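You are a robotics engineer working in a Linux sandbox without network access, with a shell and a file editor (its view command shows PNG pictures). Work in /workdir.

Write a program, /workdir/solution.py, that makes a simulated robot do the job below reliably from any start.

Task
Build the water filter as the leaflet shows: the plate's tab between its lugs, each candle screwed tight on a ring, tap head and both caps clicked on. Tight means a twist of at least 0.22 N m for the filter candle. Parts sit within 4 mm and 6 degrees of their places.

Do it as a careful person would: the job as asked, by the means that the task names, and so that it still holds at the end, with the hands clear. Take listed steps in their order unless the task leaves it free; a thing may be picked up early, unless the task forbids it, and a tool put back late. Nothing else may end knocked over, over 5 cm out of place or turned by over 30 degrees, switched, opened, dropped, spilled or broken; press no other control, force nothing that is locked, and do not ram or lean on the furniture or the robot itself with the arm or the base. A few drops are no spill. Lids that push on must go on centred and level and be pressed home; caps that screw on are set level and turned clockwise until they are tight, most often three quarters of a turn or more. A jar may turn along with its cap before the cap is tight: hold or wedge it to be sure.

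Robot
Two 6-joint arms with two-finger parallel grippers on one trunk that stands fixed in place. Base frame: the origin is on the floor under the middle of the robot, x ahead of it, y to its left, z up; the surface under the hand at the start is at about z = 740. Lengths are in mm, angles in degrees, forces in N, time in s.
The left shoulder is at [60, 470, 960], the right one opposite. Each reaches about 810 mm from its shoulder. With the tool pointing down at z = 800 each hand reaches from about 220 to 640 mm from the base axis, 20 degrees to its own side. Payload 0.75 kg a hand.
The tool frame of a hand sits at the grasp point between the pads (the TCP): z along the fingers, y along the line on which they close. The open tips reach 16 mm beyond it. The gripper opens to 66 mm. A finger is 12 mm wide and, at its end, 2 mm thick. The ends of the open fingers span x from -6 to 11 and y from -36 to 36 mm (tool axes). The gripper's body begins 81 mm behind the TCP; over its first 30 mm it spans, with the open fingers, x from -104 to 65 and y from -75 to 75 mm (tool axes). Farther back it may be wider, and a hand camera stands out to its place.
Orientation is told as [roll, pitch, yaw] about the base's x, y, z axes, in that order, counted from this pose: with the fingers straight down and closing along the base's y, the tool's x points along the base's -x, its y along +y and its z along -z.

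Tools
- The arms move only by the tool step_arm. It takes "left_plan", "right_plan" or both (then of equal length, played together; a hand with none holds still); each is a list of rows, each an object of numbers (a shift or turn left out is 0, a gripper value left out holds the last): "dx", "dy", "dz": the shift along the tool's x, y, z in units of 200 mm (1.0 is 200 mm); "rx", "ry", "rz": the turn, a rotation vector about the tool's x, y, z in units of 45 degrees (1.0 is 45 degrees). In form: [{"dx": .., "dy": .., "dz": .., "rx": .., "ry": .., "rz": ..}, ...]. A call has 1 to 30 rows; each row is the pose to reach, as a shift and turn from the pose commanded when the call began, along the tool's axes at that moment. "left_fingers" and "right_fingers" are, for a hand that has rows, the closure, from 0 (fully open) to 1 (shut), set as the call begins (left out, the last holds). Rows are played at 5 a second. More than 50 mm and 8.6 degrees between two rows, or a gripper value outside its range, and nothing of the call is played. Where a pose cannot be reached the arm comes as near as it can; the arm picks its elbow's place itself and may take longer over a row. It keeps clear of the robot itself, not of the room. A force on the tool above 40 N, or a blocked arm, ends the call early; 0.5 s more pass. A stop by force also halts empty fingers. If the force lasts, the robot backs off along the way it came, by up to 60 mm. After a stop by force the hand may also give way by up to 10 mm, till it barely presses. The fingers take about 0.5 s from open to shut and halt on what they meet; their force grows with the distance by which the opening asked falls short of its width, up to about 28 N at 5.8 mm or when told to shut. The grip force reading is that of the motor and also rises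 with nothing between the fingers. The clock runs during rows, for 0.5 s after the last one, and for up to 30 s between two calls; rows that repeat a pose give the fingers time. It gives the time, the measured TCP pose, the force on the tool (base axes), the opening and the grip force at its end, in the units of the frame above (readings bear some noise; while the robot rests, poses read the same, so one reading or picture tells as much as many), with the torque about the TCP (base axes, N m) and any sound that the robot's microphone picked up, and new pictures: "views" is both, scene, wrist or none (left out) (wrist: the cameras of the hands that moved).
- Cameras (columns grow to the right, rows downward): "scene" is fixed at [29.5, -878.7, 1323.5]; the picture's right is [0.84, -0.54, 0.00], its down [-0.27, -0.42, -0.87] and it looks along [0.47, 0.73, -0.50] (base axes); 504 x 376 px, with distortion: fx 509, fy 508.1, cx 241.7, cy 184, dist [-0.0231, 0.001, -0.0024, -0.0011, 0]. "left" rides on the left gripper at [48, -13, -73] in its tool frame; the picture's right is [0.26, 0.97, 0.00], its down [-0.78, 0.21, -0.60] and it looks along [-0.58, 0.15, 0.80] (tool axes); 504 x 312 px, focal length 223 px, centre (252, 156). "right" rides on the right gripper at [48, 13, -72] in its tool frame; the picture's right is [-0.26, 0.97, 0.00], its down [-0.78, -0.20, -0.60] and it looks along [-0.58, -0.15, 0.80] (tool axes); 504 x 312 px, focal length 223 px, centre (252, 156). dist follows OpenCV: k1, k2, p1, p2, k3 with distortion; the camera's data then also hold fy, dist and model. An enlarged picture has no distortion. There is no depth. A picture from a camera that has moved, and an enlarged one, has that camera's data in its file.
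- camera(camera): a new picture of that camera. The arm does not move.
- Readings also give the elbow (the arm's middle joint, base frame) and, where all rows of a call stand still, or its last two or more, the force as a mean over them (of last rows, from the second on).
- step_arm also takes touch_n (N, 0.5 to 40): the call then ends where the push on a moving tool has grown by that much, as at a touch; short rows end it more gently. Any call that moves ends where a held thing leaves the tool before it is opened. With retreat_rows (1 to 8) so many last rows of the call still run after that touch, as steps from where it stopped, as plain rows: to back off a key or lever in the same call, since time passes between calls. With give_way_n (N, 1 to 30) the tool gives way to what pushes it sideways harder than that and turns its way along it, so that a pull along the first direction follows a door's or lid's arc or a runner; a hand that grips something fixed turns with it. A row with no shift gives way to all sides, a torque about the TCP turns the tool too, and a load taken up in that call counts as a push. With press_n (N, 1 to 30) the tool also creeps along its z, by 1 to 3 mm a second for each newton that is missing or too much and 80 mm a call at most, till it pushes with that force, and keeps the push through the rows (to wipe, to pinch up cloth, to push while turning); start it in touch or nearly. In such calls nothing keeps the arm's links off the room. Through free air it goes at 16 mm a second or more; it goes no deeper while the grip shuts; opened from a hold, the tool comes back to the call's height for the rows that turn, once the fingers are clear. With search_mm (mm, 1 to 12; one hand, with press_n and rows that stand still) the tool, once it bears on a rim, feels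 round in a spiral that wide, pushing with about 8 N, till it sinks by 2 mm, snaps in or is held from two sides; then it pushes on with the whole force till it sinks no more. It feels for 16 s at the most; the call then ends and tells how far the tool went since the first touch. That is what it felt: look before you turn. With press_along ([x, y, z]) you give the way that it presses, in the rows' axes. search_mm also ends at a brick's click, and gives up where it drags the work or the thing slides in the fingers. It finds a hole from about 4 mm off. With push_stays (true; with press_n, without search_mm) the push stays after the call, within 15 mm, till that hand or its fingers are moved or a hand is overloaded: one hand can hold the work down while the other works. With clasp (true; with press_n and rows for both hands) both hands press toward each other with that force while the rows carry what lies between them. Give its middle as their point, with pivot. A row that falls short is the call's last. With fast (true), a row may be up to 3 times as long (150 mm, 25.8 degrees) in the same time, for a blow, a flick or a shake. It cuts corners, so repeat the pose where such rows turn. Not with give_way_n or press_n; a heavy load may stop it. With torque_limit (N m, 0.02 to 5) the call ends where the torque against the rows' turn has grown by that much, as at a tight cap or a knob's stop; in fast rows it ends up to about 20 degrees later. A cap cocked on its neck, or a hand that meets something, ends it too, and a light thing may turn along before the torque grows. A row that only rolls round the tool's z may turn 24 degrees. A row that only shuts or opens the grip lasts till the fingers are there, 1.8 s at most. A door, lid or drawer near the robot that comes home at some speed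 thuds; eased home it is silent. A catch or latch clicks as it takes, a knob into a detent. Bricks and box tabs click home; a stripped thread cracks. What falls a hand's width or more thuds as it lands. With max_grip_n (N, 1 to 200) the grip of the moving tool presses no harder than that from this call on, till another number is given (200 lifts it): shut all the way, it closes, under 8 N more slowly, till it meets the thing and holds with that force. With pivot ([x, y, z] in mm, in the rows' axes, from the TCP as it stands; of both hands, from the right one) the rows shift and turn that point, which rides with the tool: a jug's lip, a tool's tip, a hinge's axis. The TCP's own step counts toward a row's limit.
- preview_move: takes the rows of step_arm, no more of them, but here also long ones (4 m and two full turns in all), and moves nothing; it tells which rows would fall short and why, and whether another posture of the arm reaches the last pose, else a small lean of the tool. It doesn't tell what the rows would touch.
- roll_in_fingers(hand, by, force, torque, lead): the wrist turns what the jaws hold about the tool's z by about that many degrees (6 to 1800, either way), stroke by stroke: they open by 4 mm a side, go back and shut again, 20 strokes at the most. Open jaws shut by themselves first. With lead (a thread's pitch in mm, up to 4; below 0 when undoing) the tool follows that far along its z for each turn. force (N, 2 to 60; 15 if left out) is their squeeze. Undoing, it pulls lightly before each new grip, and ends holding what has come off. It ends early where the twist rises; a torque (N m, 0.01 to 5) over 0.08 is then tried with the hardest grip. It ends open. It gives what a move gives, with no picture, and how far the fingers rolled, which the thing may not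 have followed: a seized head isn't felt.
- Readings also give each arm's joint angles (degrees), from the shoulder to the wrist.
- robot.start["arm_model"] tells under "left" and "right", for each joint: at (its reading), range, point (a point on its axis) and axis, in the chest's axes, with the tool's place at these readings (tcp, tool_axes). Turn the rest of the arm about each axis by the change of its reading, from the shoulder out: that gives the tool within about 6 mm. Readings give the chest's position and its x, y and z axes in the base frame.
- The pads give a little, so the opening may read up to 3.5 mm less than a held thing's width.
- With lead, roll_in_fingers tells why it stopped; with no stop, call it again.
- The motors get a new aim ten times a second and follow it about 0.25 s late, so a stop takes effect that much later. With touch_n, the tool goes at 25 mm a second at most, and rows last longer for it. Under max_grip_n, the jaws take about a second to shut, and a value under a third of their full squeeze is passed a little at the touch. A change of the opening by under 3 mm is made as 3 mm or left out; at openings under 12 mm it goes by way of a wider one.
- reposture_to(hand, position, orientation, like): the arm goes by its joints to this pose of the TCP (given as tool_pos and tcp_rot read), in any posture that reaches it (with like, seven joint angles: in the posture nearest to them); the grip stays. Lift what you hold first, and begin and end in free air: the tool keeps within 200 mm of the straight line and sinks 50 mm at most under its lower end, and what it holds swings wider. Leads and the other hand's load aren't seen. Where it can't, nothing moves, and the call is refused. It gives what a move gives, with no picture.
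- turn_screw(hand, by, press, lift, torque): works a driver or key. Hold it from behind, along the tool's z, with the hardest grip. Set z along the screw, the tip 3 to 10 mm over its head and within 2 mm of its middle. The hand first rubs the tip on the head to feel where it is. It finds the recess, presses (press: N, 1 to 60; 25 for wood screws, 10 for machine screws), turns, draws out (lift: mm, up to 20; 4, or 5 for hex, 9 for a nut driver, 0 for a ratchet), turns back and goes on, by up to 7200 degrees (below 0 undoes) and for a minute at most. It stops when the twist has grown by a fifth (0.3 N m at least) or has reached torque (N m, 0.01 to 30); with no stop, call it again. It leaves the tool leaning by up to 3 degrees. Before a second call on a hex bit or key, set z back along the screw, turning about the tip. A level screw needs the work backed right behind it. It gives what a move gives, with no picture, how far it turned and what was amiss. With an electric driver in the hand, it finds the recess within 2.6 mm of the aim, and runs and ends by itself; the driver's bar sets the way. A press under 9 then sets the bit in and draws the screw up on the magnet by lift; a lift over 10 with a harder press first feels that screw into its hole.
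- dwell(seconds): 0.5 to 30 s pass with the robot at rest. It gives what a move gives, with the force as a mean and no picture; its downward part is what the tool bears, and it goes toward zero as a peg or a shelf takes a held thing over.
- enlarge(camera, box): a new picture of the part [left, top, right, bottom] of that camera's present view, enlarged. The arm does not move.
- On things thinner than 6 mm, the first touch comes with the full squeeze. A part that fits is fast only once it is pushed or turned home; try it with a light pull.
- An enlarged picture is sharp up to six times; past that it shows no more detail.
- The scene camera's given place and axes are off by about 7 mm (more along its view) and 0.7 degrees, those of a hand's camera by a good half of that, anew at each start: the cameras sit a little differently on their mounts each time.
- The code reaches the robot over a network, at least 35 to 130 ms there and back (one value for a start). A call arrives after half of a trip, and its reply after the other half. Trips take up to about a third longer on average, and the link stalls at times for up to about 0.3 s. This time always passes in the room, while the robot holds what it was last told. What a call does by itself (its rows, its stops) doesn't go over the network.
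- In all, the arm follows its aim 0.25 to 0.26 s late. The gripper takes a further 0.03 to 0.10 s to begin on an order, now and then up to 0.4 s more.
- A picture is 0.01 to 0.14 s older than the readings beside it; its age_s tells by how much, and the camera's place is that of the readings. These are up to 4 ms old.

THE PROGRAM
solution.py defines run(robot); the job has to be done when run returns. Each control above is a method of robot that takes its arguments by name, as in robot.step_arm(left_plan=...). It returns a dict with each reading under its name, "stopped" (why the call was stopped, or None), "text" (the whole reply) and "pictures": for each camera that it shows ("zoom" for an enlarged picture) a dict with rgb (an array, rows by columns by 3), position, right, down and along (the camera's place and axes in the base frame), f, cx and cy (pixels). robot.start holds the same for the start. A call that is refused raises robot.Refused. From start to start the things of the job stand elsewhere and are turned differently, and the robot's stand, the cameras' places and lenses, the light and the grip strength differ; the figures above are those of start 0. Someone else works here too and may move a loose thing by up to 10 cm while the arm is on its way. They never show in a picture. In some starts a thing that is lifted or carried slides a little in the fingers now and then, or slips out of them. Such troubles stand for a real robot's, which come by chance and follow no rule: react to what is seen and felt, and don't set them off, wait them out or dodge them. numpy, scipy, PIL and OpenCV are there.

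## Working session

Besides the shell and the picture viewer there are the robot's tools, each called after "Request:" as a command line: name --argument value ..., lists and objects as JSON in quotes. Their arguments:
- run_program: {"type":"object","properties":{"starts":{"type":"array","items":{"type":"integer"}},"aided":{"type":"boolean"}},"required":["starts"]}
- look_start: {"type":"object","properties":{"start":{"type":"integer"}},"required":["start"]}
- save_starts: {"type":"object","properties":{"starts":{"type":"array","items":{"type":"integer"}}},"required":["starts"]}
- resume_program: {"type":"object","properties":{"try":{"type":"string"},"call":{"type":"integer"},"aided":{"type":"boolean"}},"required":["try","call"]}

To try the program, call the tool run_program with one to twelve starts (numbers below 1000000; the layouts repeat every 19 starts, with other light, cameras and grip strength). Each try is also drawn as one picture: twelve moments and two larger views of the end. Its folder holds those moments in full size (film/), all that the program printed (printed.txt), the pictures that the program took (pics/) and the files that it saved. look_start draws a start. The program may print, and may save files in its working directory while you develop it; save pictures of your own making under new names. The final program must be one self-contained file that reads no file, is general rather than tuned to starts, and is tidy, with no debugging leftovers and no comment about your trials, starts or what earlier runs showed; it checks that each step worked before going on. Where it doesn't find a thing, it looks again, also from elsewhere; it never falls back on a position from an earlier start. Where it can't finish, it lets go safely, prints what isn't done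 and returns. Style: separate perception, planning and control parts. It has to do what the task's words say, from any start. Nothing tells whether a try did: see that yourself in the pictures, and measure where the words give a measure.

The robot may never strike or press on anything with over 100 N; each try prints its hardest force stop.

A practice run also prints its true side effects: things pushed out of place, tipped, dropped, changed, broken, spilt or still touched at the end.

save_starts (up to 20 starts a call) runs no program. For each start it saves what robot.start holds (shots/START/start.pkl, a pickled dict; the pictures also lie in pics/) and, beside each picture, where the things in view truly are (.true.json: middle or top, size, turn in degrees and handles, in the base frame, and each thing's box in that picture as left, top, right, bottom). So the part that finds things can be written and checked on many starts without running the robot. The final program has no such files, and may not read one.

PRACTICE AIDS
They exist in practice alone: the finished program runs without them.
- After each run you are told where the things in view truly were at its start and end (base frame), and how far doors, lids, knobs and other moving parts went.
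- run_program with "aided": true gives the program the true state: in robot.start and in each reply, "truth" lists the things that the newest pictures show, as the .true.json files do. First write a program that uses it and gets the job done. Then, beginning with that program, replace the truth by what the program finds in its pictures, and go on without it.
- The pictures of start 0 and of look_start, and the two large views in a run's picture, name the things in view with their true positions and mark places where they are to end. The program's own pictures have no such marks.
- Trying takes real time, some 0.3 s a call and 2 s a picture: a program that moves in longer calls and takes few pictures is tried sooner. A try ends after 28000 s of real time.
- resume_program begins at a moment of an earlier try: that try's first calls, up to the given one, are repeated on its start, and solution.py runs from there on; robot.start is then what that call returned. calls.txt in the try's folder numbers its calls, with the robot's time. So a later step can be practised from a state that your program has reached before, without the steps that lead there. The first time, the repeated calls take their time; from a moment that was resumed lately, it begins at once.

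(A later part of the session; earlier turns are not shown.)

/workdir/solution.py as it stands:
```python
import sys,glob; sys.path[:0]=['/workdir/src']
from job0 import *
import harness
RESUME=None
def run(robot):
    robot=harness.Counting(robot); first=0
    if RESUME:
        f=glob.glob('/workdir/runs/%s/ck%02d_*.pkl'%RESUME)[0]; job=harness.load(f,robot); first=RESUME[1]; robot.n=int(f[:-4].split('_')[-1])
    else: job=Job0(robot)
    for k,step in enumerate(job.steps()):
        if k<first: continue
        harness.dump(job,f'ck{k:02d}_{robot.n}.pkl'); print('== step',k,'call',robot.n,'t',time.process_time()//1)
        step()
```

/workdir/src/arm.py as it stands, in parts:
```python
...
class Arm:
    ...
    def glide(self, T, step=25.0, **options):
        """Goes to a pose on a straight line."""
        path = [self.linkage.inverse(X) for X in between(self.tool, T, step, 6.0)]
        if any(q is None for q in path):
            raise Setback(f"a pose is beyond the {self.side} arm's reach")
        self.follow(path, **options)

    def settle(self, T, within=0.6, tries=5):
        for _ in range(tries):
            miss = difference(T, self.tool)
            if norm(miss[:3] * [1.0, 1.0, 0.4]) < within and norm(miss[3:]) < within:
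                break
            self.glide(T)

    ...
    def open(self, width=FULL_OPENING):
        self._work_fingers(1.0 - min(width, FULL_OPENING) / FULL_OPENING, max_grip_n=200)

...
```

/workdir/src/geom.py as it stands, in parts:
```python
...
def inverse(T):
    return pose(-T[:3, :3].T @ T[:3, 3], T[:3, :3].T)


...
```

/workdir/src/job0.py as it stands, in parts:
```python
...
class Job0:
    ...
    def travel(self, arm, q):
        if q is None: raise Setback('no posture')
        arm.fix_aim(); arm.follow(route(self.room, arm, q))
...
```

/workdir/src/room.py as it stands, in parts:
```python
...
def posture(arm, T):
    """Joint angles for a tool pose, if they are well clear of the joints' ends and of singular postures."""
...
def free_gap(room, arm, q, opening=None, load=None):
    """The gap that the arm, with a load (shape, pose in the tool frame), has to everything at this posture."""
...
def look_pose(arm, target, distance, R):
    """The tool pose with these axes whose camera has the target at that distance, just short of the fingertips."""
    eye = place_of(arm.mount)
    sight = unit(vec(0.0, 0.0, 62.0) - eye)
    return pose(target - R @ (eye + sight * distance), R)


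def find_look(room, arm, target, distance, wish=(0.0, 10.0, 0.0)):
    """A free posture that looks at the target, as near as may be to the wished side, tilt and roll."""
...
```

```bash
cd /workdir/src; cat fing.py kin.py arm.py calib.py room.py
```

```text
from shapes import *


class Fingers:
    """The outline of a gripper's two fingers as its own camera sees them, in the tool frame."""

    centre, size = vec(0.0, 0.0, 0.0), 45.0
    OUTLINE = [((-1.2, 0.0, 16.4), (-21.1, 5.4, -40.0), 20), ((-1.2, 0.0, 16.4), (8.9, 0.0, 16.4), 8),
               ((8.9, 1.2, 16.4), (17.4, 18.6, -25.0), 20)]
    SECTIONS = [(16.4, -1.2, 8.9, 0.0, 1.8), (-31.0, -17.5, 18.7, 1.0, 21.5), (-44.0, -22.0, 28.5, 1.5, 26.0),
                (-54.0, -24.0, 31.5, 1.5, 27.0), (-64.0, -22.0, 27.0, 1.5, 25.0)]

    def __init__(self, opening):
        self.opening = opening

    def _placed(self, points, side):
        return (np.asarray(points, float) + [0.0, self.opening / 2, 0.0]) * [1.0, side, 1.0]

    def edges(self, eye, spacing):
        points, tangents = [], []
        for side in (-1.0, 1.0):
            for start, end, count in self.OUTLINE:
                a, b = self._placed([start, end], side)
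                points.append(a + (b - a) * (np.arange(1, count + 1) / (count + 1))[:, None])
                tangents.append(np.tile(unit(b - a), (count, 1)))
        return np.vstack(points), np.vstack(tangents)

    def pieces(self):
        """Convex pieces that together hold both fingers."""
        cuts = [[(x, y, z) for x in (x0, x1) for y in (y0, y1)] for z, x0, x1, y0, y1 in self.SECTIONS]
        return [self._placed(a + b, side) for side in (-1.0, 1.0) for a, b in zip(cuts, cuts[1:])]


def find_mount(picture, tool, opening):
    """The hand camera's pose in the tool frame, from where the fingers show; None if they don't."""
    view = View(picture)
    view.pose = inverse(tool) @ view.pose
    fingers = Fingers(opening)
    fits = [fit_shape(fingers, guess, [view], [4, 4, 4, 0.25, 0.25, 0.25], reach=16, prior=pose())
            for depth in (-6.0, 0.0, 6.0) for guess in slide_search(fingers, pose(view.pose[:3, 2] * depth), view, 12, 2)]
    best = max(fits, key=lambda fit: fit.score)
    return inverse(best.pose) @ view.pose if best.score > 0.55 else None
from geom import *

TOOL_IN_WRIST = np.array([[0.0, 0.0, 1.0], [0.0, 1.0, 0.0], [-1.0, 0.0, 0.0]])
JOINTS = [0, 1, 3, 4, 5, 6]


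def rot_x(angle):
    return rot([angle, 0.0, 0.0])


def rot_y(angle):
    return rot([0.0, angle, 0.0])


class Linkage:
    """Forward and inverse kinematics of one arm, sized from the robot's arm model."""

    def __init__(self, model, chest):
        points = np.array(model["point"], float)
        self.mirror = float(np.sign(model["axis"][0][2]))
        self.shoulder = points[1] + chest
        self.limits = np.array(model["range"], float)[JOINTS]
        upper = points[3] - points[1]
        self.upper, self.fore = norm(upper), norm(points[5] - points[3])
        self.hand = norm(np.array(model["tcp"]) - points[5])
        ahead = upper @ bearing(self.mirror * model["at"][0])
        self.crook = np.degrees(np.arctan2(ahead, upper[2])) - model["at"][1]

    def chain(self, q):
        """The elbow, the wrist and the tool's pose at these joint angles."""
        waist = rot_z(self.mirror * q[0])
        elbow = self.shoulder + waist @ rot_y(q[1] + self.crook) @ UP * self.upper
        R = waist @ rot_y(q[1] + q[2] - 90.0)
        wrist = elbow + R[:, 0] * self.fore
        R = R @ rot_x(self.mirror * q[3]) @ rot_y(q[4]) @ rot_x(self.mirror * q[5])
        return elbow, wrist, pose(wrist + R[:, 0] * self.hand, R @ TOOL_IN_WRIST)

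    def forward(self, q):
        return self.chain(q)[2]

    def jacobian(self, q):
        """The TCP's shift (mm) and the tool's turn (degrees) for a degree of each joint."""
        T = self.forward(q)
        moved = [self.forward(q + step) for step in np.eye(6) * 0.01]
        return np.array([difference(X, T) for X in moved]).T / 0.01

    def inverse(self, T):
        """Joint angles with the elbow up and the wrist bent down; None if the arm is too short."""
        to_wrist = T[:3, 3] - T[:3, 2] * self.hand - self.shoulder
        span = norm(to_wrist)
        if not abs(self.upper - self.fore) + 1.0 < span < self.upper + self.fore:
            return None
        slant = np.degrees(np.arctan2(norm(to_wrist[:2]), to_wrist[2]))
        at_shoulder = np.degrees(np.arccos((self.upper ** 2 + span ** 2 - self.fore ** 2) / (2 * self.upper * span)))
        at_wrist = np.degrees(np.arccos((self.fore ** 2 + span ** 2 - self.upper ** 2) / (2 * self.fore * span)))
        waist, lift = heading(to_wrist), slant - at_shoulder - self.crook
        W = (rot_z(waist) @ rot_y(slant + at_wrist - 90.0)).T @ T[:3, :3] @ TOOL_IN_WRIST.T
        twist, bend, roll = np.degrees([np.arctan2(W[1, 0], -W[2, 0]), np.arccos(np.clip(W[0, 0], -1, 1)),
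                                        np.arctan2(W[0, 1], W[0, 2])])
        m = self.mirror
        return vec(m * waist, lift, slant + at_wrist - lift, m * twist, bend, m * roll)
from kin import *
from fing import *

# =============================================================================
# Control: one arm
# =============================================================================

FULL_OPENING = 66.0
JOINT_STIFFNESS = vec(1.5, 1.5, 1.5, 0.5, 0.5, 0.3)


class Setback(Exception):
    """A step went wrong in a way that a new look and a new try may mend."""


def angles_to_axes(angles):
    return Rotation.from_euler("xyz", angles, degrees=True).as_matrix() @ FINGERS_DOWN


def axes_to_angles(R):
    return Rotation.from_matrix(R @ FINGERS_DOWN).as_euler("xyz", degrees=True)


class Arm:
    """One arm. Poses are the true ones: the joint readings corrected by the calibrated offsets."""

    def __init__(self, robot, side):
        self.robot, self.side = robot, side
        self.linkage = Linkage(robot.start["arm_model"][side], np.array(robot.start["chest position"]))
        self.offsets, self.trim = np.zeros(6), np.zeros((2, 6))
        self.held, self.in_hand, self.sounds = None, None, []
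        self._note(robot.start)
        self.aim, self.aim_known = self.read, False
        picture = robot.start["pictures"][side]
        self.lens = View(picture)
        self.given_mount = inverse(self.read) @ self.lens.pose
        found = find_mount(picture, self.read, self.opening)
        self.mount = self.given_mount if found is None else found

    def _note(self, reply):
        self.reply = reply
        self.read = pose(reply[self.side + "_tool_pos"], angles_to_axes(reply[self.side + "_tcp_rot"]))
        solved = self.linkage.inverse(self.read)
        self.readings = np.array(reply[self.side + "_joint angles"])[JOINTS] if solved is None else solved
        self.opening = reply[self.side + "_grip_width"]
        self.force = np.array(reply[self.side + "_contact_force"])
        self.moment = np.array(reply[self.side + "_moment"])
        return reply

    @property
    def joints(self):
        return self.readings + self.offsets

    @property
    def tool(self):
        return self.linkage.forward(self.joints)

    def _lags(self, q):
        """How far each joint's command has to lead the joint, when it rises and when it falls."""
        load = norm((self.linkage.chain(q)[1] - self.linkage.shoulder)[:2]) / 400.0
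        return self.trim + [[0.2, 0.7 - load, 0.1, 0.15, 0.3, 0.2], [-0.15, 0.5 - 2.7 * load, -0.8, -0.13, -0.25, -0.15]]

    def _lose_aim(self):
        self.aim, self.aim_known = self.read, False

    def fix_aim(self):
        """Gives the arm an absolute command, so that the relative rows start from a known pose. Needs free air."""
        if not self.aim_known:
            aim = self.aim
            self._note(self.robot.reposture_to(hand=self.side, position=place_of(aim).tolist(),
                                               orientation=axes_to_angles(aim[:3, :3]).tolist()))
            self.aim_known = True

    def _play(self, commands, **options):
        """Plays joint commands as rows; returns why they were stopped, if they were."""
        poses = [self.aim]
        for command in commands:
            poses += between(poses[-1], self.linkage.forward(command), 48.0, 8.3)
        for first in range(1, len(poses), 30):
            steps = [inverse(self.aim) @ T for T in poses[first:first + 30]]
            rows = [dict(zip(("dx", "dy", "dz", "rx", "ry", "rz"), np.r_[T[:3, 3] / 200, rot_log(T[:3, :3]) / 45].tolist()))
                    for T in steps]
            reply = self._note(self.robot.step_arm(**{self.side + "_plan": rows}, **options))
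            self.aim = poses[first + len(steps) - 1]
            if reply["stopped"] or "reach" in reply["text"]:
                self._lose_aim()
                return reply["stopped"] or "out of reach"
        return None

    def follow(self, path, learn=True, **options):
        """Goes along a joint path, with each command led by what friction and weight will take from it."""
        at, way, commands = self.joints, np.zeros(6), []
        for q in path:
            moving = np.abs(q - at) > 0.05
            way = np.where(moving, np.sign(q - at), way)
            rising, falling = self._lags(q)
            lead = (rising + falling + way * (rising - falling)) / 2 - self.offsets
            if not commands and len(path) > 1:
                commands.append(at + lead)
            at = np.where(moving, q, at)
            commands.append(at + lead)
        stopped = self._play(commands, **options)
        if stopped:
            raise Setback(f"the {self.side} arm stopped: {stopped}")
        if learn:
            miss = np.clip(at - self.joints, -0.8, 0.8) * np.abs(way)
            self.trim += 0.3 * miss * np.where([way > 0, way < 0], 1.0, 0.5)

    def glide(self, T, step=25.0, **options):
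        """Goes to a pose on a straight line."""
        path = [self.linkage.inverse(X) for X in between(self.tool, T, step, 6.0)]
        if any(q is None for q in path):
            raise Setback(f"a pose is beyond the {self.side} arm's reach")
        self.follow(path, **options)

    def settle(self, T, within=0.6, tries=5):
        for _ in range(tries):
            miss = difference(T, self.tool)
            if norm(miss[:3] * [1.0, 1.0, 0.4]) < within and norm(miss[3:]) < within:
                break
            self.glide(T)

    def _work_fingers(self, closure, **options):
        still = {self.side + "_plan": [{"dx": 0.0}] * 2, self.side + "_fingers": float(closure)}
        if self._note(self.robot.step_arm(**still, **options))["stopped"]:
            self._lose_aim()

    def open(self, width=FULL_OPENING):
        self._work_fingers(1.0 - min(width, FULL_OPENING) / FULL_OPENING, max_grip_n=200)

    def shut(self, force=200):
        self._work_fingers(1.0, max_grip_n=force)

    def photograph(self, box=None):
        """A view from the hand's camera, enlarged to a box if one is given, with the fingers masked."""
        if box is None:
            picture = self.robot.camera(camera=self.side)["pictures"][self.side]
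        else:
            picture = self.robot.enlarge(camera=self.side, box=[float(v) for v in box])["pictures"]["zoom"]
        view = View(picture)
        self.read = view.pose @ inverse(self.given_mount)
        solved = self.linkage.inverse(self.read)
        self.readings = self.readings if solved is None else solved
        view.pose = self.tool @ self.mount
        for piece in Fingers(self.opening).pieces():
            view.hide(apply(self.tool, piece), 0.8)
        return view

    def frame(self, points, margin):
        """A view enlarged to these points with a margin (mm) round them."""
        lens = self.lens
        lens.pose = self.tool @ self.mount
        return self.photograph(box_round(lens, points, margin))


def box_round(view, points, margin):
    """The box of the view's own proportions that holds the points; None if that is about the whole view."""
    size = vec(view.width, view.height)
    pixels = np.clip(view.project(points), 0.0, size)
    border = margin * view.f / max(float(np.median(view.depth(points))), 30.0)
    low, high = pixels.min(0) - border, pixels.max(0) + border
    share = max(((high - low) / size).max(), 1.0 / 6.0)
    if share > 0.9:
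        return None
    corner = np.clip((low + high - size * share) / 2, 0.0, size * (1.0 - share))
    return np.r_[corner, corner + size * share]
from scipy.optimize import least_squares
from geom import *

# =============================================================================
# Perception: calibrating the joints
# =============================================================================

OFFSET_SPREAD = vec(1.0, 1.0, 1.2, 2.0, 2.0, 3.0)
MODEL_ERROR = vec(1.2, 1.2, 1.2, 0.35, 0.35, 0.35)


class Calibration:
    """Finds the joints' offsets from sightings of parts that stand upright at a known height."""

    def __init__(self, arms):
        self.arms, self.sightings, self.marks = list(arms), [], []

    def new_mark(self, shape, T, height):
        self.marks.append((shape, height, vec(T[0, 3], T[1, 3], yaw_of(T))))
        return len(self.marks) - 1

    def pose_of(self, mark, values=None):
        x, y, yaw = self.marks[mark][2] if values is None else values
        return pose([x, y, self.marks[mark][1]], rot_z(yaw))

    def add(self, arm, mark, fit):
        to_centre = pose(self.marks[mark][0].centre)
        weight = np.linalg.cholesky(np.linalg.inv(np.linalg.inv(fit.information) + np.diag(MODEL_ERROR ** 2))).T
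        self.sightings.append((self.arms.index(arm), arm.readings, inverse(arm.tool) @ fit.pose @ to_centre, mark, weight))

    def _misses(self, unknowns):
        offsets, places = unknowns[:12].reshape(2, 6), unknowns[12:].reshape(-1, 3)
        misses = [(offsets / OFFSET_SPREAD).ravel(), (places - [mark[2] for mark in self.marks]).ravel() / 100.0]
        for k, readings, seen, mark, weight in self.sightings:
            expected = self.pose_of(mark, places[mark]) @ pose(self.marks[mark][0].centre)
            miss = weight @ difference(self.arms[k].linkage.forward(readings + offsets[k]) @ seen, expected)
            misses.append(miss / (1.0 + miss @ miss / 25.0) ** 0.25)
        return np.concatenate(misses)

    def solve(self):
        start = np.concatenate([arm.offsets for arm in self.arms] + [mark[2] for mark in self.marks])
        unknowns = least_squares(self._misses, start, diff_step=1e-5, max_nfev=8, x_scale="jac").x
        for arm, offsets in zip(self.arms, unknowns[:12].reshape(2, 6)):
            arm.offsets = offsets
        self.marks = [(*mark[:2], place) for mark, place in zip(self.marks, unknowns[12:].reshape(-1, 3))]
from parts import *
from arm import *

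# =============================================================================
# Planning: what is in the way
# =============================================================================

# Balls (x, y, z, radius) that cover a finger, y counted from its pad, and the rest of the hand, in the tool frame.
FINGER_BALLS = np.array([(x, y, z, r) for xs, y, z, r in [
    ((1, 6.5), 1, 14.2, 2.3), ((0, 7), 2.3, 8, 3.2), ((-3, 3, 9), 3.5, 1, 4), ((-5, 2, 9), 6, -8, 6),
    ((-7, 1, 9), 9, -19, 8), ((-8, 9), 12, -32, 11), ((-10, 4, 17), 14, -48, 13), ((-8, 12), 14, -68, 14)] for x in xs])
HAND_BALLS = np.array([(x, y, -98, 19) for x in (-15, 15) for y in (-60, -30, 0, 30, 60)] + [
    (0, 0, -125, 38), (0, 0, -160, 36), (0, 0, -200, 38), (48, -12, -78, 18), (48, 12, -78, 18), (35, 0, -95, 18),
    (-80, 0, -120, 32), (-50, 0, -135, 24)], float)
FOREARM_RADIUS = 38.0

# Furniture: the robot's own stand in the base frame, the leaflet and the wall behind the board in the board's frame.
ROBOT_STAND = Shape(boxes=[("", (-200, -600, 0), (205, 600, 825))])
BACKGROUND = Shape(boxes=[("", (205, 30, -12), (400, 400, 230)), ("", (310, -1000, -12), (500, 1000, 800))])


class Part:
    def __init__(self, kind, T):
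        self.kind, self.shape, self.pose = kind, SHAPES[kind], T
        self.fitted = False

    @property
    def centre(self):
        return apply(self.pose, self.shape.centre)

    @property
    def lean(self):
        return angle_between(axis_of(self.pose), UP)


class Room:
    """What is known to stand on the table."""

    def __init__(self, board):
        self.board, self.parts, self.fixtures = board, [], []

    def of_kind(self, kind):
        return [part for part in self.parts if part.kind == kind]

    def ground(self, points, margin=0.0):
        """The height of the board or the table under each point."""
        on_board = (np.abs(apply(inverse(self.board), points)[..., :2]) < BOARD_HALF + np.asarray(margin)[..., None]).all(-1)
        return np.where(on_board, BOARD_TOP, TABLE_TOP)

    def things(self, without=()):
        return [(part.shape, part.pose) for part in self.parts if part not in without] + self.fixtures

    def obstacles(self, without=()):
        return self.things(without) + [(ROBOT_STAND, pose()), (BACKGROUND, self.board)]


def gap_to(obstacles, points, radii, enough=40.0):
    """The smallest gap between some balls and the obstacles, if it is less than enough."""
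    for shape, T in obstacles:
        local = apply(inverse(T), points)
        near = np.linalg.norm(local - shape.centre, axis=1) - radii < shape.size + enough
        if near.any():
            enough = min(enough, float((shape.distance(local[near]) - radii[near]).min()))
    return enough


def arm_balls(arm, q, opening):
    """Centres and radii of the balls that cover the fingers, the hand and the forearm, in that order."""
    elbow, wrist, tool = arm.linkage.chain(q)
    finger = FINGER_BALLS + [0.0, opening / 2, 0.0, 0.0]
    hand = np.vstack([finger, finger * [1, -1, 1, 1], HAND_BALLS])
    forearm = np.linspace(wrist, elbow, 8)[1:]
    return np.vstack([apply(tool, hand[:, :3]), forearm]), np.r_[hand[:, 3], np.full(len(forearm), FOREARM_RADIUS)]


def posture(arm, T):
    """Joint angles for a tool pose, if they are well clear of the joints' ends and of singular postures."""
    q = arm.linkage.inverse(T)
    if q is None:
        return None
    low, high = arm.linkage.limits.T
    inside = ((q - arm.offsets > low + 4.0) & (q - arm.offsets < high - 4.0)).all()
    return q if inside and 28.0 < q[2] < 150.0 and abs(q[3]) < 115.0 and q[4] > 14.0 else None


def free_gap(room, arm, q, opening=None, load=None):
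    """The gap that the arm, with a load (shape, pose in the tool frame), has to everything at this posture."""
    points, radii = arm_balls(arm, q, arm.opening if opening is None else opening)
    if load is None and arm.held is not None:
        load = arm.held.shape, arm.in_hand
    if load is not None:
        skin = apply(arm.linkage.forward(q) @ load[1], load[0].skin)
        points, radii = np.vstack([points, skin]), np.r_[radii, np.zeros(len(skin))]
    above = float((points[:, 2] - radii - room.ground(points, radii + 10.0)).min())
    return min(above, gap_to(room.obstacles([arm.held]), points, radii))


def joint_line(a, b, step=4.0):
    count = int(np.abs((b - a) * [1.0, 1.0, 1.0, 0.7, 0.7, 0.55]).max() / step) + 1
    return list(np.linspace(a, b, count + 1)[1:])


def route(room, arm, goal):
    """A joint path from the arm's posture to the goal that keeps as clear as its two ends allow."""
    start = arm.joints
    ends = [(place_of(arm.linkage.forward(q)), min(free_gap(room, arm, q) - 2.0, 28.0)) for q in (start, goal)]

    def clear(a, b):
        for q in joint_line(a, b, 2.0):
            tcp = place_of(arm.linkage.forward(q))
            if free_gap(room, arm, q) < min([28.0] + [gap + 0.1 * norm(tcp - end) for end, gap in ends]):
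                return False
        return True

    def ways_out(q):
        """Paths that lift the tool from a posture, higher and higher, drawn in to the shoulder where they must."""
        path, T = [q], arm.linkage.forward(q)
        inward = unit((arm.linkage.shoulder - place_of(T)) * [1.0, 1.0, 0.0])
        yield path
        for _ in range(14):
            for shift in (UP * 30.0, UP * 25.0 + inward * 15.0, UP * 15.0 + inward * 25.0):
                higher = posture(arm, shifted(T, shift))
                if higher is not None and clear(path[-1], higher):
                    path, T = path + [higher], shifted(T, shift)
                    break
            else:
                return
            yield path

    if clear(start, goal):
        return joint_line(start, goal)
    outs, ins = list(ways_out(start)), list(ways_out(goal))

    def height(path):
        return arm.linkage.forward(path[-1])[2, 3]

    levels = np.arange(min(height(outs[0]), height(ins[0])) + 30.0, max(height(outs[-1]), height(ins[-1])) + 30.0, 30.0)
    tried = set()
    for level in levels:
        out, into = (min(paths, key=lambda path: abs(height(path) - level)) for paths in (outs, ins))
        if (len(out), len(into)) not in tried:
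            tried.add((len(out), len(into)))
            if clear(out[-1], into[-1]):
                return out[1:] + joint_line(out[-1], into[-1]) + into[-2::-1]
    rng = np.random.default_rng(0)
    for _ in range(60):
        via = (outs[-1][-1] + ins[-1][-1]) / 2 + rng.normal(size=6) * [15, 15, 15, 5, 10, 5] + [0, -15, 0, 0, 0, 0]
        if posture(arm, arm.linkage.forward(via)) is not None and clear(outs[-1][-1], via) and clear(via, ins[-1][-1]):
            return outs[-1][1:] + joint_line(outs[-1][-1], via) + joint_line(via, ins[-1][-1]) + ins[-1][-2::-1]
    raise Setback(f"the {arm.side} arm has no free way")


def look_pose(arm, target, distance, R):
    """The tool pose with these axes whose camera has the target at that distance, just short of the fingertips."""
    eye = place_of(arm.mount)
    sight = unit(vec(0.0, 0.0, 62.0) - eye)
    return pose(target - R @ (eye + sight * distance), R)


def find_look(room, arm, target, distance, wish=(0.0, 10.0, 0.0)):
    """A free posture that looks at the target, as near as may be to the wished side, tilt and roll."""
    ahead = heading(target - arm.linkage.shoulder)
    options = [(side, tilt, wish[2] * share, far) for side in (-40, -20, 0, 20, 40) for tilt in range(-20, 61, 10)
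               for share in (1.0, 0.5) for far in (1.0, 1.3, 1.7, 2.2)]
    options.sort(key=lambda o: abs(o[0] - wish[0]) / 2 + abs(o[1] - wish[1]) + abs(o[2] - wish[2]) / 3 + 50 * (o[3] - 1))
    for side, tilt, roll, far in options:
        q = posture(arm, look_pose(arm, target, distance * far, tool_axes(ahead + side, tilt) @ rot_z(roll)))
        if q is not None and free_gap(room, arm, q) > 30.0:
            return q
    raise Setback(f"the {arm.side} arm finds no place to look from")
```

```bash
cd /workdir/src; cat plan.py job0.py harness.py dev.py; cat ../mont.py
```

```text
from room import *

# =============================================================================
# Planning: grasps, seats and places to set things down
# =============================================================================

FINGERTIP, PAD_MIDDLE = 16.4, 3.0


class Grasp:
    """A tool pose in a part's frame. Grasps of one family differ only by a turn about the part's axis."""

    def __init__(self, family, point, depth, azimuth, tilt, width, across=PAD_MIDDLE):
        R = tool_axes(azimuth, tilt)
        self.pose = pose(point - R @ [across, 0.0, FINGERTIP - depth], R)
        self.family, self.tilt, self.width = (family, tilt), tilt, width
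        self.opening = min(max(width + 18.0, 36.0), FULL_OPENING)


def top_grasps(lowest, depth, width, most=55, across=PAD_MIDDLE):
    """Grasps across a round part from above, with the fingertips down to the given height on it."""
    return [Grasp(("top", lowest), UP * (lowest + depth * bearing(tilt)[0] + 5.0 * abs(bearing(tilt)[1])), depth, azimuth, tilt,
                  width, across)
            for tilt in range(-55, 56, 5) if abs(tilt) <= most and (tilt % 10 == 0 or abs(tilt) > 30) for azimuth in range(0, 360, 15)]


def body_grasps(height, depth, width):
    """Grasps across a round part at a slant, to turn it over."""
    return [Grasp("body", UP * height, depth, azimuth, side * tilt, width)
            for tilt in (20, 35, 45, 55, 70, 90, 110, 135, 150) for side in (-1, 1) for azimuth in range(0, 360, 15)]


def wall_grasps(radius, top, depth, skip=0):
    """Grasps on the wall of an open vessel, leaning along the rim."""
    return [Grasp(("wall", depth, side), bearing(angle) * radius + UP * (top - depth / 2 * bearing(tilt)[0]), depth / 2,
                  angle + side, tilt, 3.4)
            for tilt in (-30, -15, 0, 15, 25, 35, 45, 52) for side in (-90, 90) for angle in range(skip, 360 - max(skip, 1) + 1, 10)]


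GRASPS = {
    "tank": wall_grasps(79.8, 185.0, 44.0, skip=40),
    "barrel": wall_grasps(80.0, 135.0, 26.0),
    "plate": top_grasps(27.0, 16.0, 13.4),
    "lid": top_grasps(15.0, 7.0, 55.6),
    "ring": top_grasps(-1.5, 3.8, 34.0, most=40) + top_grasps(0.3, 2.0, 34.0, most=30),
    "candle": top_grasps(62.0, 18.0, 47.8, most=0, across=0.0) + body_grasps(62.0, 16.0, 47.8),
    "strainer": top_grasps(33.0, 5.0, 47.0) + body_grasps(26.0, 12.0, 56.4),
    "dust cap": top_grasps(2.5, 5.0, 56.0) + body_grasps(8.0, 5.0, 56.0),
    "tap head": top_grasps(13.5, 5.0, 29.4) + body_grasps(18.0, 6.0, 29.4),
    "vent cap": top_grasps(2.5, 6.0, 22.0) + body_grasps(8.0, 6.0, 22.0),
}
KEYED = ("tank", "plate")


def reach_cost(room, arm, part, T, grasp, rise=40.0, elbow=None):
    """How awkward it is to hold the part at pose T with this grasp, and to come and go; None if it can't be done."""
    tool = T @ grasp.pose
    tilt = angle_between(axis_of(tool), -UP)
    if tilt > 57.0 or abs(tool[2, 1]) > 0.45:
        return None
    postures = [posture(arm, X) for X in (tool, shifted(tool, UP * rise), shifted(tool, -50.0 * axis_of(tool)))]
    least = (58.0 if part.kind == "tank" else 38.0) if elbow is None else elbow
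    if any(q is None or q[2] < least for q in postures) or np.ptp(postures, axis=0).max() > 60.0:
        return None
    obstacles, fingers = room.obstacles([part]), 2 * len(FINGER_BALLS)
    points, radii = arm_balls(arm, postures[0], grasp.opening)
    above = points[:, 2] - radii - room.ground(points)
    if above[:fingers].min() < -1.2:
        return None
    points[:fingers, 2] += 6.0
    gap = min(above[fingers:].min() - 3.0, gap_to(obstacles, points, radii, 18.0))
    if gap > 2.5:
        gap = min(gap, gap_to([(part.shape, T)], points[fingers:], radii[fingers:], 18.0),
                  gap_to(obstacles, *arm_balls(arm, postures[2], grasp.opening), 18.0))
    if gap <= 2.5:
        return None
    _, _, bent, twist, bend, roll = postures[0]
    bent = min(q[2] for q in postures)
    return (18.0 - gap + 0.12 * tilt + 12.0 * abs(tool[2, 1]) + 0.25 * max(0.0, 70.0 - bent) + 0.6 * max(0.0, 48.0 - bent)
            + 0.03 * abs(twist) + 0.3 * max(0.0, 30.0 - bend) + 0.015 * abs(roll) + 0.1 * max(0.0, abs(roll) - 130.0))


def ways_to_take(room, arm, part, T, grasps=None, **limits):
    """The grasps that work on the part at pose T, with their costs, best first."""
    costs = [(reach_cost(room, arm, part, T, grasp, **limits), grasp) for grasp in grasps or GRASPS[part.kind]]
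    return sorted([way for way in costs if way[0] is not None], key=lambda way: way[0])


class Goal:
    """Where a part is to go: a pose, or any turn of it about its own axis."""

    def __init__(self, T, any_turn, rise=40.0, most_tilt=180.0):
        self.pose, self.any_turn, self.rise, self.most_tilt = T, any_turn, rise, most_tilt
        self.known = {}

    def way(self, room, arm, part, grasp):
        """The cost and the tool pose of the best way to get there with this grasp, or None."""
        key = arm.side, grasp.family if self.any_turn else grasp
            poses = [self.pose @ pose(R=rot_z(a)) for a in (range(0, 360, 15) if self.any_turn else [0])]
            ways = [(reach_cost(room, arm, part, T, grasp, self.rise), T @ grasp.pose)
                    for T in poses if abs(grasp.tilt) <= self.most_tilt]
            self.known[key] = min([way for way in ways if way[0] is not None], key=lambda way: way[0], default=None)


class Transfer:
    """One arm takes a part with a grasp and brings it to a goal, where the tool has the given pose."""

    def __init__(self, cost, arm, grasp, goal, tool, slide=False):
        self.cost, self.arm, self.grasp, self.goal, self.tool, self.slide = cost, arm, grasp, goal, tool, slide

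    @property
    def result(self):
        return self.tool @ inverse(self.grasp.pose)


def best_transfer(room, arm, part, ways, goal):
    best = None
    for cost, grasp in ways:
        if best is not None and cost >= best.cost:
            break
        way = goal.way(room, arm, part, grasp)
        if way is not None and (best is None or cost + way[0] < best.cost):
            best = Transfer(cost + way[0], arm, grasp, goal, way[1])
    return best


def free_spots(room, part):
    """Level places on the board and on the table beside it where the part fits, each with its gap to other things."""
    radius = part.shape.rings[:, 2].max()
    x, y = np.meshgrid(np.arange(-150.0, 151.0, 10.0), np.arange(-640.0, 401.0, 10.0))
    x, y = x.ravel(), y.ravel()
    foot = min(radius, 25.0) + 8.0
    on_board = (np.abs(x) < BOARD_HALF[0] - foot) & (np.abs(y) < BOARD_HALF[1] - foot)
    beside = (y < -BOARD_HALF[1] - radius - 15.0) & (x > -BOARD_HALF[0] + foot)
    spots = apply(room.board, np.c_[x, y, np.where(on_board, 0.0, TABLE_TOP - BOARD_TOP)][on_board | beside])
    gaps = np.full(len(spots), 60.0)
    for shape, T in room.things([part]):
        outline = cv2.convexHull(apply(T, shape.hull)[:, :2].astype(np.float32))
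        near = np.nonzero(np.linalg.norm(spots[:, :2] - T[:2, 3], axis=1) < 2 * shape.size + radius + 60.0)[0]
        gaps[near] = np.minimum(gaps[near], [-cv2.pointPolygonTest(outline, tuple(spots[k, :2]), True) - radius for k in near])
    return spots[gaps > 7.0], gaps[gaps > 7.0]


def spread_out(spots, costs, apart, count):
    """The cheapest spots that lie some way apart."""
    chosen = []
    for k in np.argsort(costs):
        if len(chosen) < count and all(norm(spots[k] - spots[j]) >= apart for j in chosen):
            chosen.append(k)
    return chosen


def span(arm, points):
    return np.linalg.norm((points - arm.linkage.shoulder)[..., :2], axis=-1)


def fits_at(room, part, T, gap=6.0):
    skin = apply(T, part.shape.skin)
    return gap_to(room.obstacles([part]), skin, np.zeros(len(skin))) > gap
from plan import *
from calib import *
from dev import *

class Job0:
    def __init__(self, robot):
        self.robot = robot
        self.left, self.right = Arm(robot, 'left'), Arm(robot, 'right')
        self.cal = Calibration([self.left, self.right]); self.n = 0
        truth = robot.start['truth']
        self.room = Room(true_pose([t for t in truth if 'board' in t['name']][0]))
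        self.room.parts = [Part(NAMES[t['name']], true_pose(t)) for t in truth if t['name'] in NAMES and 'board' not in t['name']]
    def log(self, view, items, tag=''):
        self.n += 1; cv2.imwrite(f'm{self.n:03d}{tag}.png', draw(view, items))
    def measure(self, arm, part, slack, spread, shape=None):
        shape = shape or part.shape
        if arm.held: arm.held.pose = arm.tool @ arm.in_hand
        view = arm.frame(apply(part.pose, shape.hull), slack + 3)
        if arm.held: arm.held.pose = arm.tool @ arm.in_hand
        view.blockers = self.room.things([part])
        starts = slide_search(shape, part.pose, view, slack) + [part.pose]
        fit = max([fit_shape(shape, T, [view], spread, prior=part.pose) for T in starts], key=lambda f: f.score)
        self.log(view, [(shape, fit.pose)], part.kind[:4].strip())
        sd = np.sqrt(np.diag(np.linalg.inv(fit.information)))
        print(f'  m{self.n} {part.kind} {fit.score:.2f}/{fit.share:.2f}', show(fit.pose), 'd', difference(fit.pose, part.pose), 'sd', ' '.join('%.2f' % v for v in sd[:5]))
        return fit
    def travel(self, arm, q):
        if q is None: raise Setback('no posture')
        arm.fix_aim(); arm.follow(route(self.room, arm, q))
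    def park(self, arm):
        self.travel(arm, posture(arm, pose([330, arm.linkage.shoulder[1] * .92, 1090], tool_axes(0))))
    def calibrate(self):
        room, cal = self.room, self.cal; tank = room.of_kind('tank')[0]
        marks = {p: cal.new_mark(p.shape, p.pose, p.pose[2, 3]) for p in room.parts}
        for arm, other in ((self.right, self.left), (self.left, self.right)):
            self.park(other)
            for wish, dist in (((0, 10, 0), 330), ((-30, 20, 70), 300), ((30, 30, -70), 300), ((20, 10, 130), 330), ((-20, 10, -130), 330)):
                self.travel(arm, find_look(room, arm, apply(tank.pose, [30, 0, 120]), dist, wish))
                fit = self.measure(arm, tank, 40, [30, 30, 30, 5, 5, 8])
                cal.add(arm, marks[tank], fit); cal.solve(); tank.pose = cal.pose_of(marks[tank])
            for p in room.parts:
                if p.kind in ('plate', 'candle', 'dust cap', 'vent cap') and span(arm, p.centre) < span(other, p.centre):
                    for wish in ((0, 0, 40), (0, 30, -40)):
                        self.travel(arm, find_look(room, arm, p.centre, max(140, 2.6 * p.shape.size), wish))
                        fit = self.measure(arm, p, 20, [20, 20, 20, 4, 4, 8]); cal.add(arm, marks[p], fit)
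                        p.pose = fit.pose
            cal.solve(); print(arm.offsets)
        for p in room.parts: p.pose = cal.pose_of(marks[p]); print(p.kind, show(p.pose), end='; ')
        self.park(self.left)
    def pick(self, arm, part, grasp, force=200):
        room = self.room; T = part.pose @ grasp.pose
        self.travel(arm, posture(arm, look_pose(arm, part.centre, max(130, 2.2 * part.shape.size), T[:3, :3])))
        if arm.opening < 64: arm.open()
        fit = self.measure(arm, part, 25, [15, 15, 4, 1, 1, 8])
        if fit.score < .35:
            fit = self.measure(arm, part, 100, [60, 60, 4, 1, 1, 8])
            if fit.score < .35: raise Setback('not seen')
        part.pose = fit.pose; T = part.pose @ grasp.pose
        back = shifted(T, -axis_of(T) * (70 if part.kind in ('tank', 'barrel') else 40))
        arm.glide(back); arm.settle(back, 1.5)
        if part.shape.size < 70:
            fit = self.measure(arm, part, 6, [3, 3, 2, 1, 1, 3]); part.pose = fit.pose; T = part.pose @ grasp.pose
        if grasp.opening < 64: arm.open(grasp.opening)
        arm.glide(T, step=8); arm.settle(T, 0.8, 2); print('  at grasp', difference(arm.tool, T), arm.force)
        arm.shut(force); print('  grip', arm.opening, 'of', grasp.width)
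        arm.held, arm.in_hand = part, inverse(arm.tool) @ part.pose; arm.bare_trim = arm.trim.copy()
        up = shifted(T, UP * 45); arm.glide(up, step=8, learn=False); print('  lifted', difference(arm.tool, up), arm.force, arm.opening)
        arm.trim += arm.linkage.inverse(up) - arm.joints; arm.settle(up, 2)
        if part.kind == 'tank':
            c = apply(inverse(arm.in_hand), [0, 0, 0]); ax = np.cross(UP, unit(-c * [1, 1, 0]))
            arm.in_hand = arm.in_hand @ turned(pose(), rot(ax * 4.0), c)
        else: self.in_hand(arm)
    def in_hand(self, arm):
        part = arm.held; part.pose = arm.tool @ arm.in_hand
        fit = self.measure(arm, part, 5, [3, 3, 3, 4, 4, 4])
        if fit.score > .3: arm.in_hand = inverse(arm.tool) @ fit.pose
        print('  in hand', show(arm.in_hand))
    def tool_for(self, arm, goal, planned, any_turn):
        held = planned @ arm.in_hand
        R = rot_between(axis_of(held), axis_of(goal)) @ held[:3, :3] if any_turn else goal[:3, :3]
        return pose(place_of(goal), R) @ inverse(arm.in_hand)
    def descend(self, arm, T, axis, beyond, force, step=1.5):
        base = arm.force @ axis; h = (place_of(arm.tool) - place_of(T)) @ axis; out = []
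        while h > -beyond:
            h -= step; arm.glide(shifted(T, axis * h), learn=False); push = arm.force @ axis - base
            d = place_of(arm.tool) - place_of(T); out.append('%.1f:%.1f(%.1f)/%.0f' % (h, d @ axis, norm(d - (d @ axis) * axis), push))
            if 'ound' in arm.reply['text'] or 'click' in arm.reply['text']: out.append(repr([(k, v) for k, v in arm.reply.items() if 'ound' in k or 'ear' in k])); out.append(arm.reply['text'][-150:]); break
            if push > force: break
        print('  descend', *out)
    def release(self, arm, grasp):
        arm.trim = arm.bare_trim; arm.follow([arm.joints], learn=False)
        arm.held.pose = arm.tool @ arm.in_hand; arm.held = None; arm.open(grasp.opening)
        arm.glide(shifted(arm.tool, -axis_of(arm.tool) * 60), step=12, learn=False)
    def put(self, tr):
        arm = tr.arm; part = arm.held; T = self.tool_for(arm, tr.result, tr.tool, part.kind not in KEYED)
        self.travel(arm, arm.linkage.inverse(shifted(T, UP * 40))); arm.settle(shifted(T, UP * 40), 1.5)
        if part.kind != 'tank': self.in_hand(arm); T = self.tool_for(arm, tr.result, tr.tool, part.kind not in KEYED)
        arm.glide(shifted(T, UP * 8), step=8); self.descend(arm, T, UP, 12, 5, 2)
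        self.release(arm, tr.grasp); part.pose = tr.result
    def seat(self, part, k):
        R = self.room; p = lambda kind: R.of_kind(kind)[0]
        return {'tap head': (p('tank'), SOCKET + [0, 0, 112.7], 14), 'plate': (p('tank'), vec(0, 0, 175.4), 12), 'vent cap': (p('plate'), vec(0, 0, 43), 15),
                'ring': (p('plate'), STUDS[k] + [0, 0, 17.2], 21), 'candle': (p('plate'), STUDS[k] + [0, 0, 21.8], 16), 'barrel': (p('plate'), vec(0, 0, 17.2), 110),
                'lid': (p('barrel'), vec(0, 0, 126.6), 10), 'strainer': (p('lid'), vec(0, 0, 1), 29), 'dust cap': (p('strainer'), vec(0, 0, 31.6), 12)}[part.kind]
    def move_tank(self):
        room, R = self.room, self.right; tank = room.of_kind('tank')[0]
        ways = ways_to_take(room, R, tank, tank.pose); best = None
        for yaw in range(90, 271, 15):
            T = pose(apply(room.board, [-60, -610, -12]), rot_z(yaw)); tr = best_transfer(room, R, tank, ways, Goal(T, False, 60))
            if tr and (best is None or tr.cost < best.cost): best = tr
        print('tank', best.cost, best.grasp.tilt, show(best.result))
        self.pick(R, tank, best.grasp); self.put(best); R.open()
        mark = None
        for wish in ((0, 0, 0), (20, 10, 80), (-20, 10, -80)):
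            self.travel(R, find_look(room, R, apply(tank.pose, [30, 0, 120]), 280, wish))
            fit = self.measure(R, tank, 25, [20, 20, 20, 4, 4, 8]); tank.pose = fit.pose
            mark = self.cal.new_mark(tank.shape, tank.pose, 740.) if mark is None else mark
            self.cal.add(R, mark, fit)
        self.cal.solve(); tank.pose = self.cal.pose_of(mark); print(R.offsets, show(tank.pose))
    def fetch(self, part, k):
        room, R = self.room, self.right; parent, at, depth = self.seat(part, k)
        goal = Goal(parent.pose @ pose(at), part.kind not in KEYED, depth + 25, 0 if part.kind == 'candle' else 30)
        for _ in range(3):
            tr = best_transfer(room, R, part, ways_to_take(room, R, part, part.pose), goal)
            if tr: print('direct', part.kind, '%.1f' % tr.cost, tr.grasp.family); self.pick(R, part, tr.grasp, 6 if part.kind == 'ring' else 200); return tr
            arm = min((self.left, R), key=lambda a: span(a, part.centre)); ways = ways_to_take(room, arm, part, part.pose)
            spots, gaps = free_spots(room, part); cost = np.maximum(span(R, spots), 480) + np.maximum(span(arm, spots) - 600, 0) * 1.5 - gaps * 1.5; best = None
            for j in spread_out(spots, cost, 30, 4):
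                for yaw in (range(0, 360, 45) if part.kind in KEYED else [0]):
                    T = pose(spots[j], rot_z(yaw))
                    if not fits_at(room, part, T): continue
                    a = best_transfer(room, arm, part, ways, Goal(T, part.kind not in KEYED))
                    b = a and best_transfer(room, R, part, ways_to_take(room, R, part, T), goal)
                    if b and (best is None or a.cost + b.cost < best[0]): best = a.cost + b.cost, a
            a = best[1]; print('ferry', part.kind, '%.1f' % best[0], a.grasp.family, show(a.result))
            self.park(self.left if arm is R else R); self.pick(arm, part, a.grasp); self.put(a); self.park(self.left)
    def install(self, part, k=0):
        R = self.right; tr = self.fetch(part, k); parent, at, depth = self.seat(part, k)
        tool = lambda: self.tool_for(R, parent.pose @ pose(at), tr.tool, part.kind not in KEYED)
        self.travel(R, R.linkage.inverse(shifted(tool(), UP * (depth + 25)))); self.in_hand(R)
        big = part.kind in ('plate', 'lid')
        R.glide(shifted(tool(), UP * (depth + 25) + (tool()[:3, 1] * 90 if big else 0)))
        fit = self.measure(R, parent, 6, [3, 3, 2, .7, .7, 2]); parent.pose = fit.pose
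        R.glide(shifted(tool(), UP * (depth + 25)))
        hover = lambda: shifted(tool(), axis_of(parent.pose) * ((depth if part.kind != 'barrel' else 10) + 6))
        R.glide(hover(), step=10); R.settle(hover())
        if not big: fit = self.measure(R, parent, 3, [1, 1, 1, .4, .4, 1]); parent.pose = fit.pose
        self.in_hand(R); R.settle(hover()); ax = axis_of(parent.pose)
        R.glide(shifted(hover(), -ax * 3))
        self.descend(R, tool(), ax, 16 if 'cap' in part.kind or 'head' in part.kind else (-2.5 if part.kind == 'ring' else 6), 26 if 'cap' in part.kind or 'head' in part.kind else 6)
        self.in_hand(R)
        if part.kind == 'candle':
            for i in range(2):
                r = R._note(self.robot.roll_in_fingers(hand='right', by=720, force=15, torque=0.3, lead=2)); print([l for l in r['text'].split('\n') if not l.startswith(('left', 'right_', 'chest'))], difference(R.tool, tool()), R.opening)
                if 'twist' in r['text']: break
            R._lose_aim()
        self.release(R, tr.grasp); part.pose = parent.pose @ pose(at); part.fitted = True; R.open()
        self.travel(R, find_look(self.room, R, part.centre, max(130, 2.2 * part.shape.size), (0, 20, 0)))
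        fit = self.measure(R, part, 8, [5, 5, 5, 4, 4, 4]); print('  seated', show(inverse(parent.pose) @ fit.pose))
        if fit.score > .3 and part.shape.size > 60 or part.kind == 'strainer': part.pose = fit.pose
        t = self.robot.camera(camera='right')['truth']; print('  truth', [(NAMES[x['name']], x['centre'], x['foot_top_z'], x['tilt']) for x in t if NAMES.get(x['name']) in (part.kind, parent.kind)])
    def steps(self):
        one = lambda kind: self.room.of_kind(kind)[0]
        return [self.calibrate, self.move_tank, lambda: self.install(one('tap head')), lambda: self.install(one('plate')), lambda: self.install(one('vent cap'))] + \
            [lambda k=k, n=n: self.install(self.room.of_kind(n)[k], k) for n in ('ring', 'candle') for k in range(3)] + [lambda n=n: self.install(one(n)) for n in ('barrel', 'lid', 'strainer', 'dust cap')]
"""Development only: counts calls, keeps checkpoints, resumes."""
import pickle, os, io
class Counting:
    def __init__(s,robot,n=0): s._r=robot; s.start=robot.start; s.Refused=robot.Refused; s.n=n
    def __getattr__(s,k):
        f=getattr(s._r,k)
        def g(*a,**kw): s.n+=1; return f(*a,**kw)
        return g
def dump(job,path):
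    import parts, shapes
    names={id(v):k for k,v in parts.SHAPES.items()}
    class P(pickle.Pickler):
        def persistent_id(s,o): return 'robot' if isinstance(o,Counting) else names.get(id(o))
    with open(path,'wb') as f: P(f).dump(job)
def load(path,robot):
    import parts
    class U(pickle.Unpickler):
        def persistent_load(s,k): return robot if k=='robot' else parts.SHAPES[k]
    return U(open(path,'rb')).load()
import sys; sys.path[:0]=['/workdir','/workdir/src']
import pickle, time, json
from parts import *
from mont import mont
np.set_printoptions(precision=1,suppress=True,linewidth=200)
NAMES={'filter tank':'tank','candle plate':'plate','sealing ring':'ring','filter barrel':'barrel','filter lid':'lid','strainer cup':'strainer','filter candle':'candle','dust cap':'dust cap','tap head':'tap head','vent cap':'vent cap','black work board':'board'}
HEIGHT={'tank':193,'plate':57,'ring':5,'barrel':135,'lid':29,'strainer':42,'candle':103,'dust cap':16,'tap head':28,'vent cap':18,'board':28}
def true_pose(t):
    n=NAMES[t['name']]; R=rot_z(t['yaw']-90); c=np.array(t['centre'])
    if n=='board': return pose([c[0],c[1],752],rot_z(t['yaw']+90))
    off={'tank':38.5,'plate':9}.get(n,0)
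    p=c-R[:,0]*off; p[2]=t['foot_top_z'][0]
    return pose(p,R)
def draw(view,items,scale=1):
    im=cv2.resize(view.rgb[...,::-1].copy(),None,fx=scale,fy=scale,interpolation=cv2.INTER_CUBIC if scale>=1 else cv2.INTER_AREA)
    h=cv2.resize(view.hidden,None,fx=scale,fy=scale,interpolation=cv2.INTER_NEAREST)
    cv2.drawContours(im,cv2.findContours(h,cv2.RETR_LIST,cv2.CHAIN_APPROX_NONE)[0],-1,(255,0,255),1)
    for shape,T in items:
        e=Edges(shape,T,view)
        if len(e.points)<3: continue
        px,n,off,st=e.responses(T,3); w=(st*np.exp(-.5*(off/.9)**2)).max(1)
        for p,ww in zip(px*scale,w):
            cv2.circle(im,(int((p[0]-.5)*16),int((p[1]-.5)*16)),14,(0,255,0) if ww>.4 else (0,0,255),-1,cv2.LINE_AA,4)
    return im
def show(T): return f"[{T[0,3]:.1f} {T[1,3]:.1f} {T[2,3]:.1f} lean {angle_between(T[:3,2],UP):.1f} yaw {yaw_of(T):.1f}]"
import sys, cv2, numpy as np
def mont(files,out='/tmp/a.png',cols=3,scale=1):
    ims=[cv2.imread(f) if isinstance(f,str) else f for f in files]
    H=max(i.shape[0] for i in ims); W=max(i.shape[1] for i in ims)
    rows=(len(ims)+cols-1)//cols
    o=np.zeros((rows*H,cols*W,3),np.uint8)
    for k,i in enumerate(ims):
        i=i.copy()
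        if isinstance(files[k],str): cv2.putText(i,files[k].split('/')[-1][:-4],(3,12),0,0.45,(0,255,255),1)
        o[k//cols*H:k//cols*H+i.shape[0],k%cols*W:k%cols*W+i.shape[1]]=i
    if scale!=1: o=cv2.resize(o,None,fx=scale,fy=scale,interpolation=cv2.INTER_AREA if scale<1 else cv2.INTER_CUBIC)
    cv2.imwrite(out,o)
if __name__=='__main__':
    mont(sys.argv[3:],cols=int(sys.argv[1]),scale=float(sys.argv[2]))
```

View /workdir/start0/pics/000_scene.png

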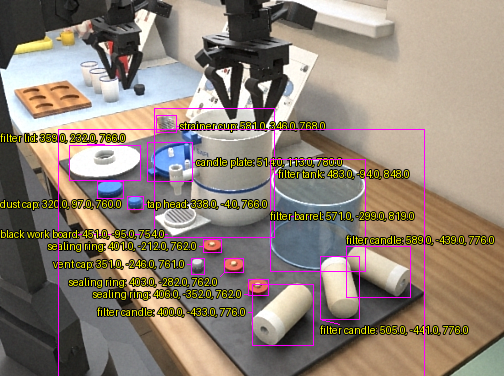

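```bash
cd /workdir; python3 - <<'E'
import re
s=open('src/job0.py').read()
s=s.replace("""        self.travel(arm, posture(arm, look_pose(arm, part.centre, max(130, 2.2 * part.shape.size), T[:3, :3])))
""","""        far = max(130, 2.2 * part.shape.size); q = posture(arm, look_pose(arm, part.centre, far, T[:3, :3]))
        self.travel(arm, q if q is not None and free_gap(room, arm, q) > 15 else find_look(room, arm, part.centre, far, (0, 30, 0)))
""")
s=s.replace("""        arm.glide(back); arm.settle(back, 1.5)
""","""        self.travel(arm, arm.linkage.inverse(back)); arm.settle(back, 1.5)
""")
open('src/job0.py','w').write(s)
s=open('solution.py').read().replace("RESUME=None","RESUME=('016_start13',1)")
open('solution.py','w').write(s)
E
ls runs/016_start13; tail -5 runs/016_start13/calls.txt
```

```text
calls.txt
ck00_0.pkl
ck01_55.pkl
film
film.png
m001tank.png
m002tank.png
m003tank.png
m004tank.png
m005tank.png
m006cand.png
m007cand.png
m008cand.png
m009cand.png
m010cand.png
m011cand.png
m012vent.png
m013vent.png
m014tank.png
m015tank.png
m016tank.png
m017tank.png
m018tank.png
m019plat.png
m020plat.png
m021dust.png
m022dust.png
pics
printed.txt
solution.py
51 135.3 s step_arm
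52 135.4 s enlarge
53 138.8 s step_arm
54 139.0 s enlarge
55 144.5 s step_arm
```

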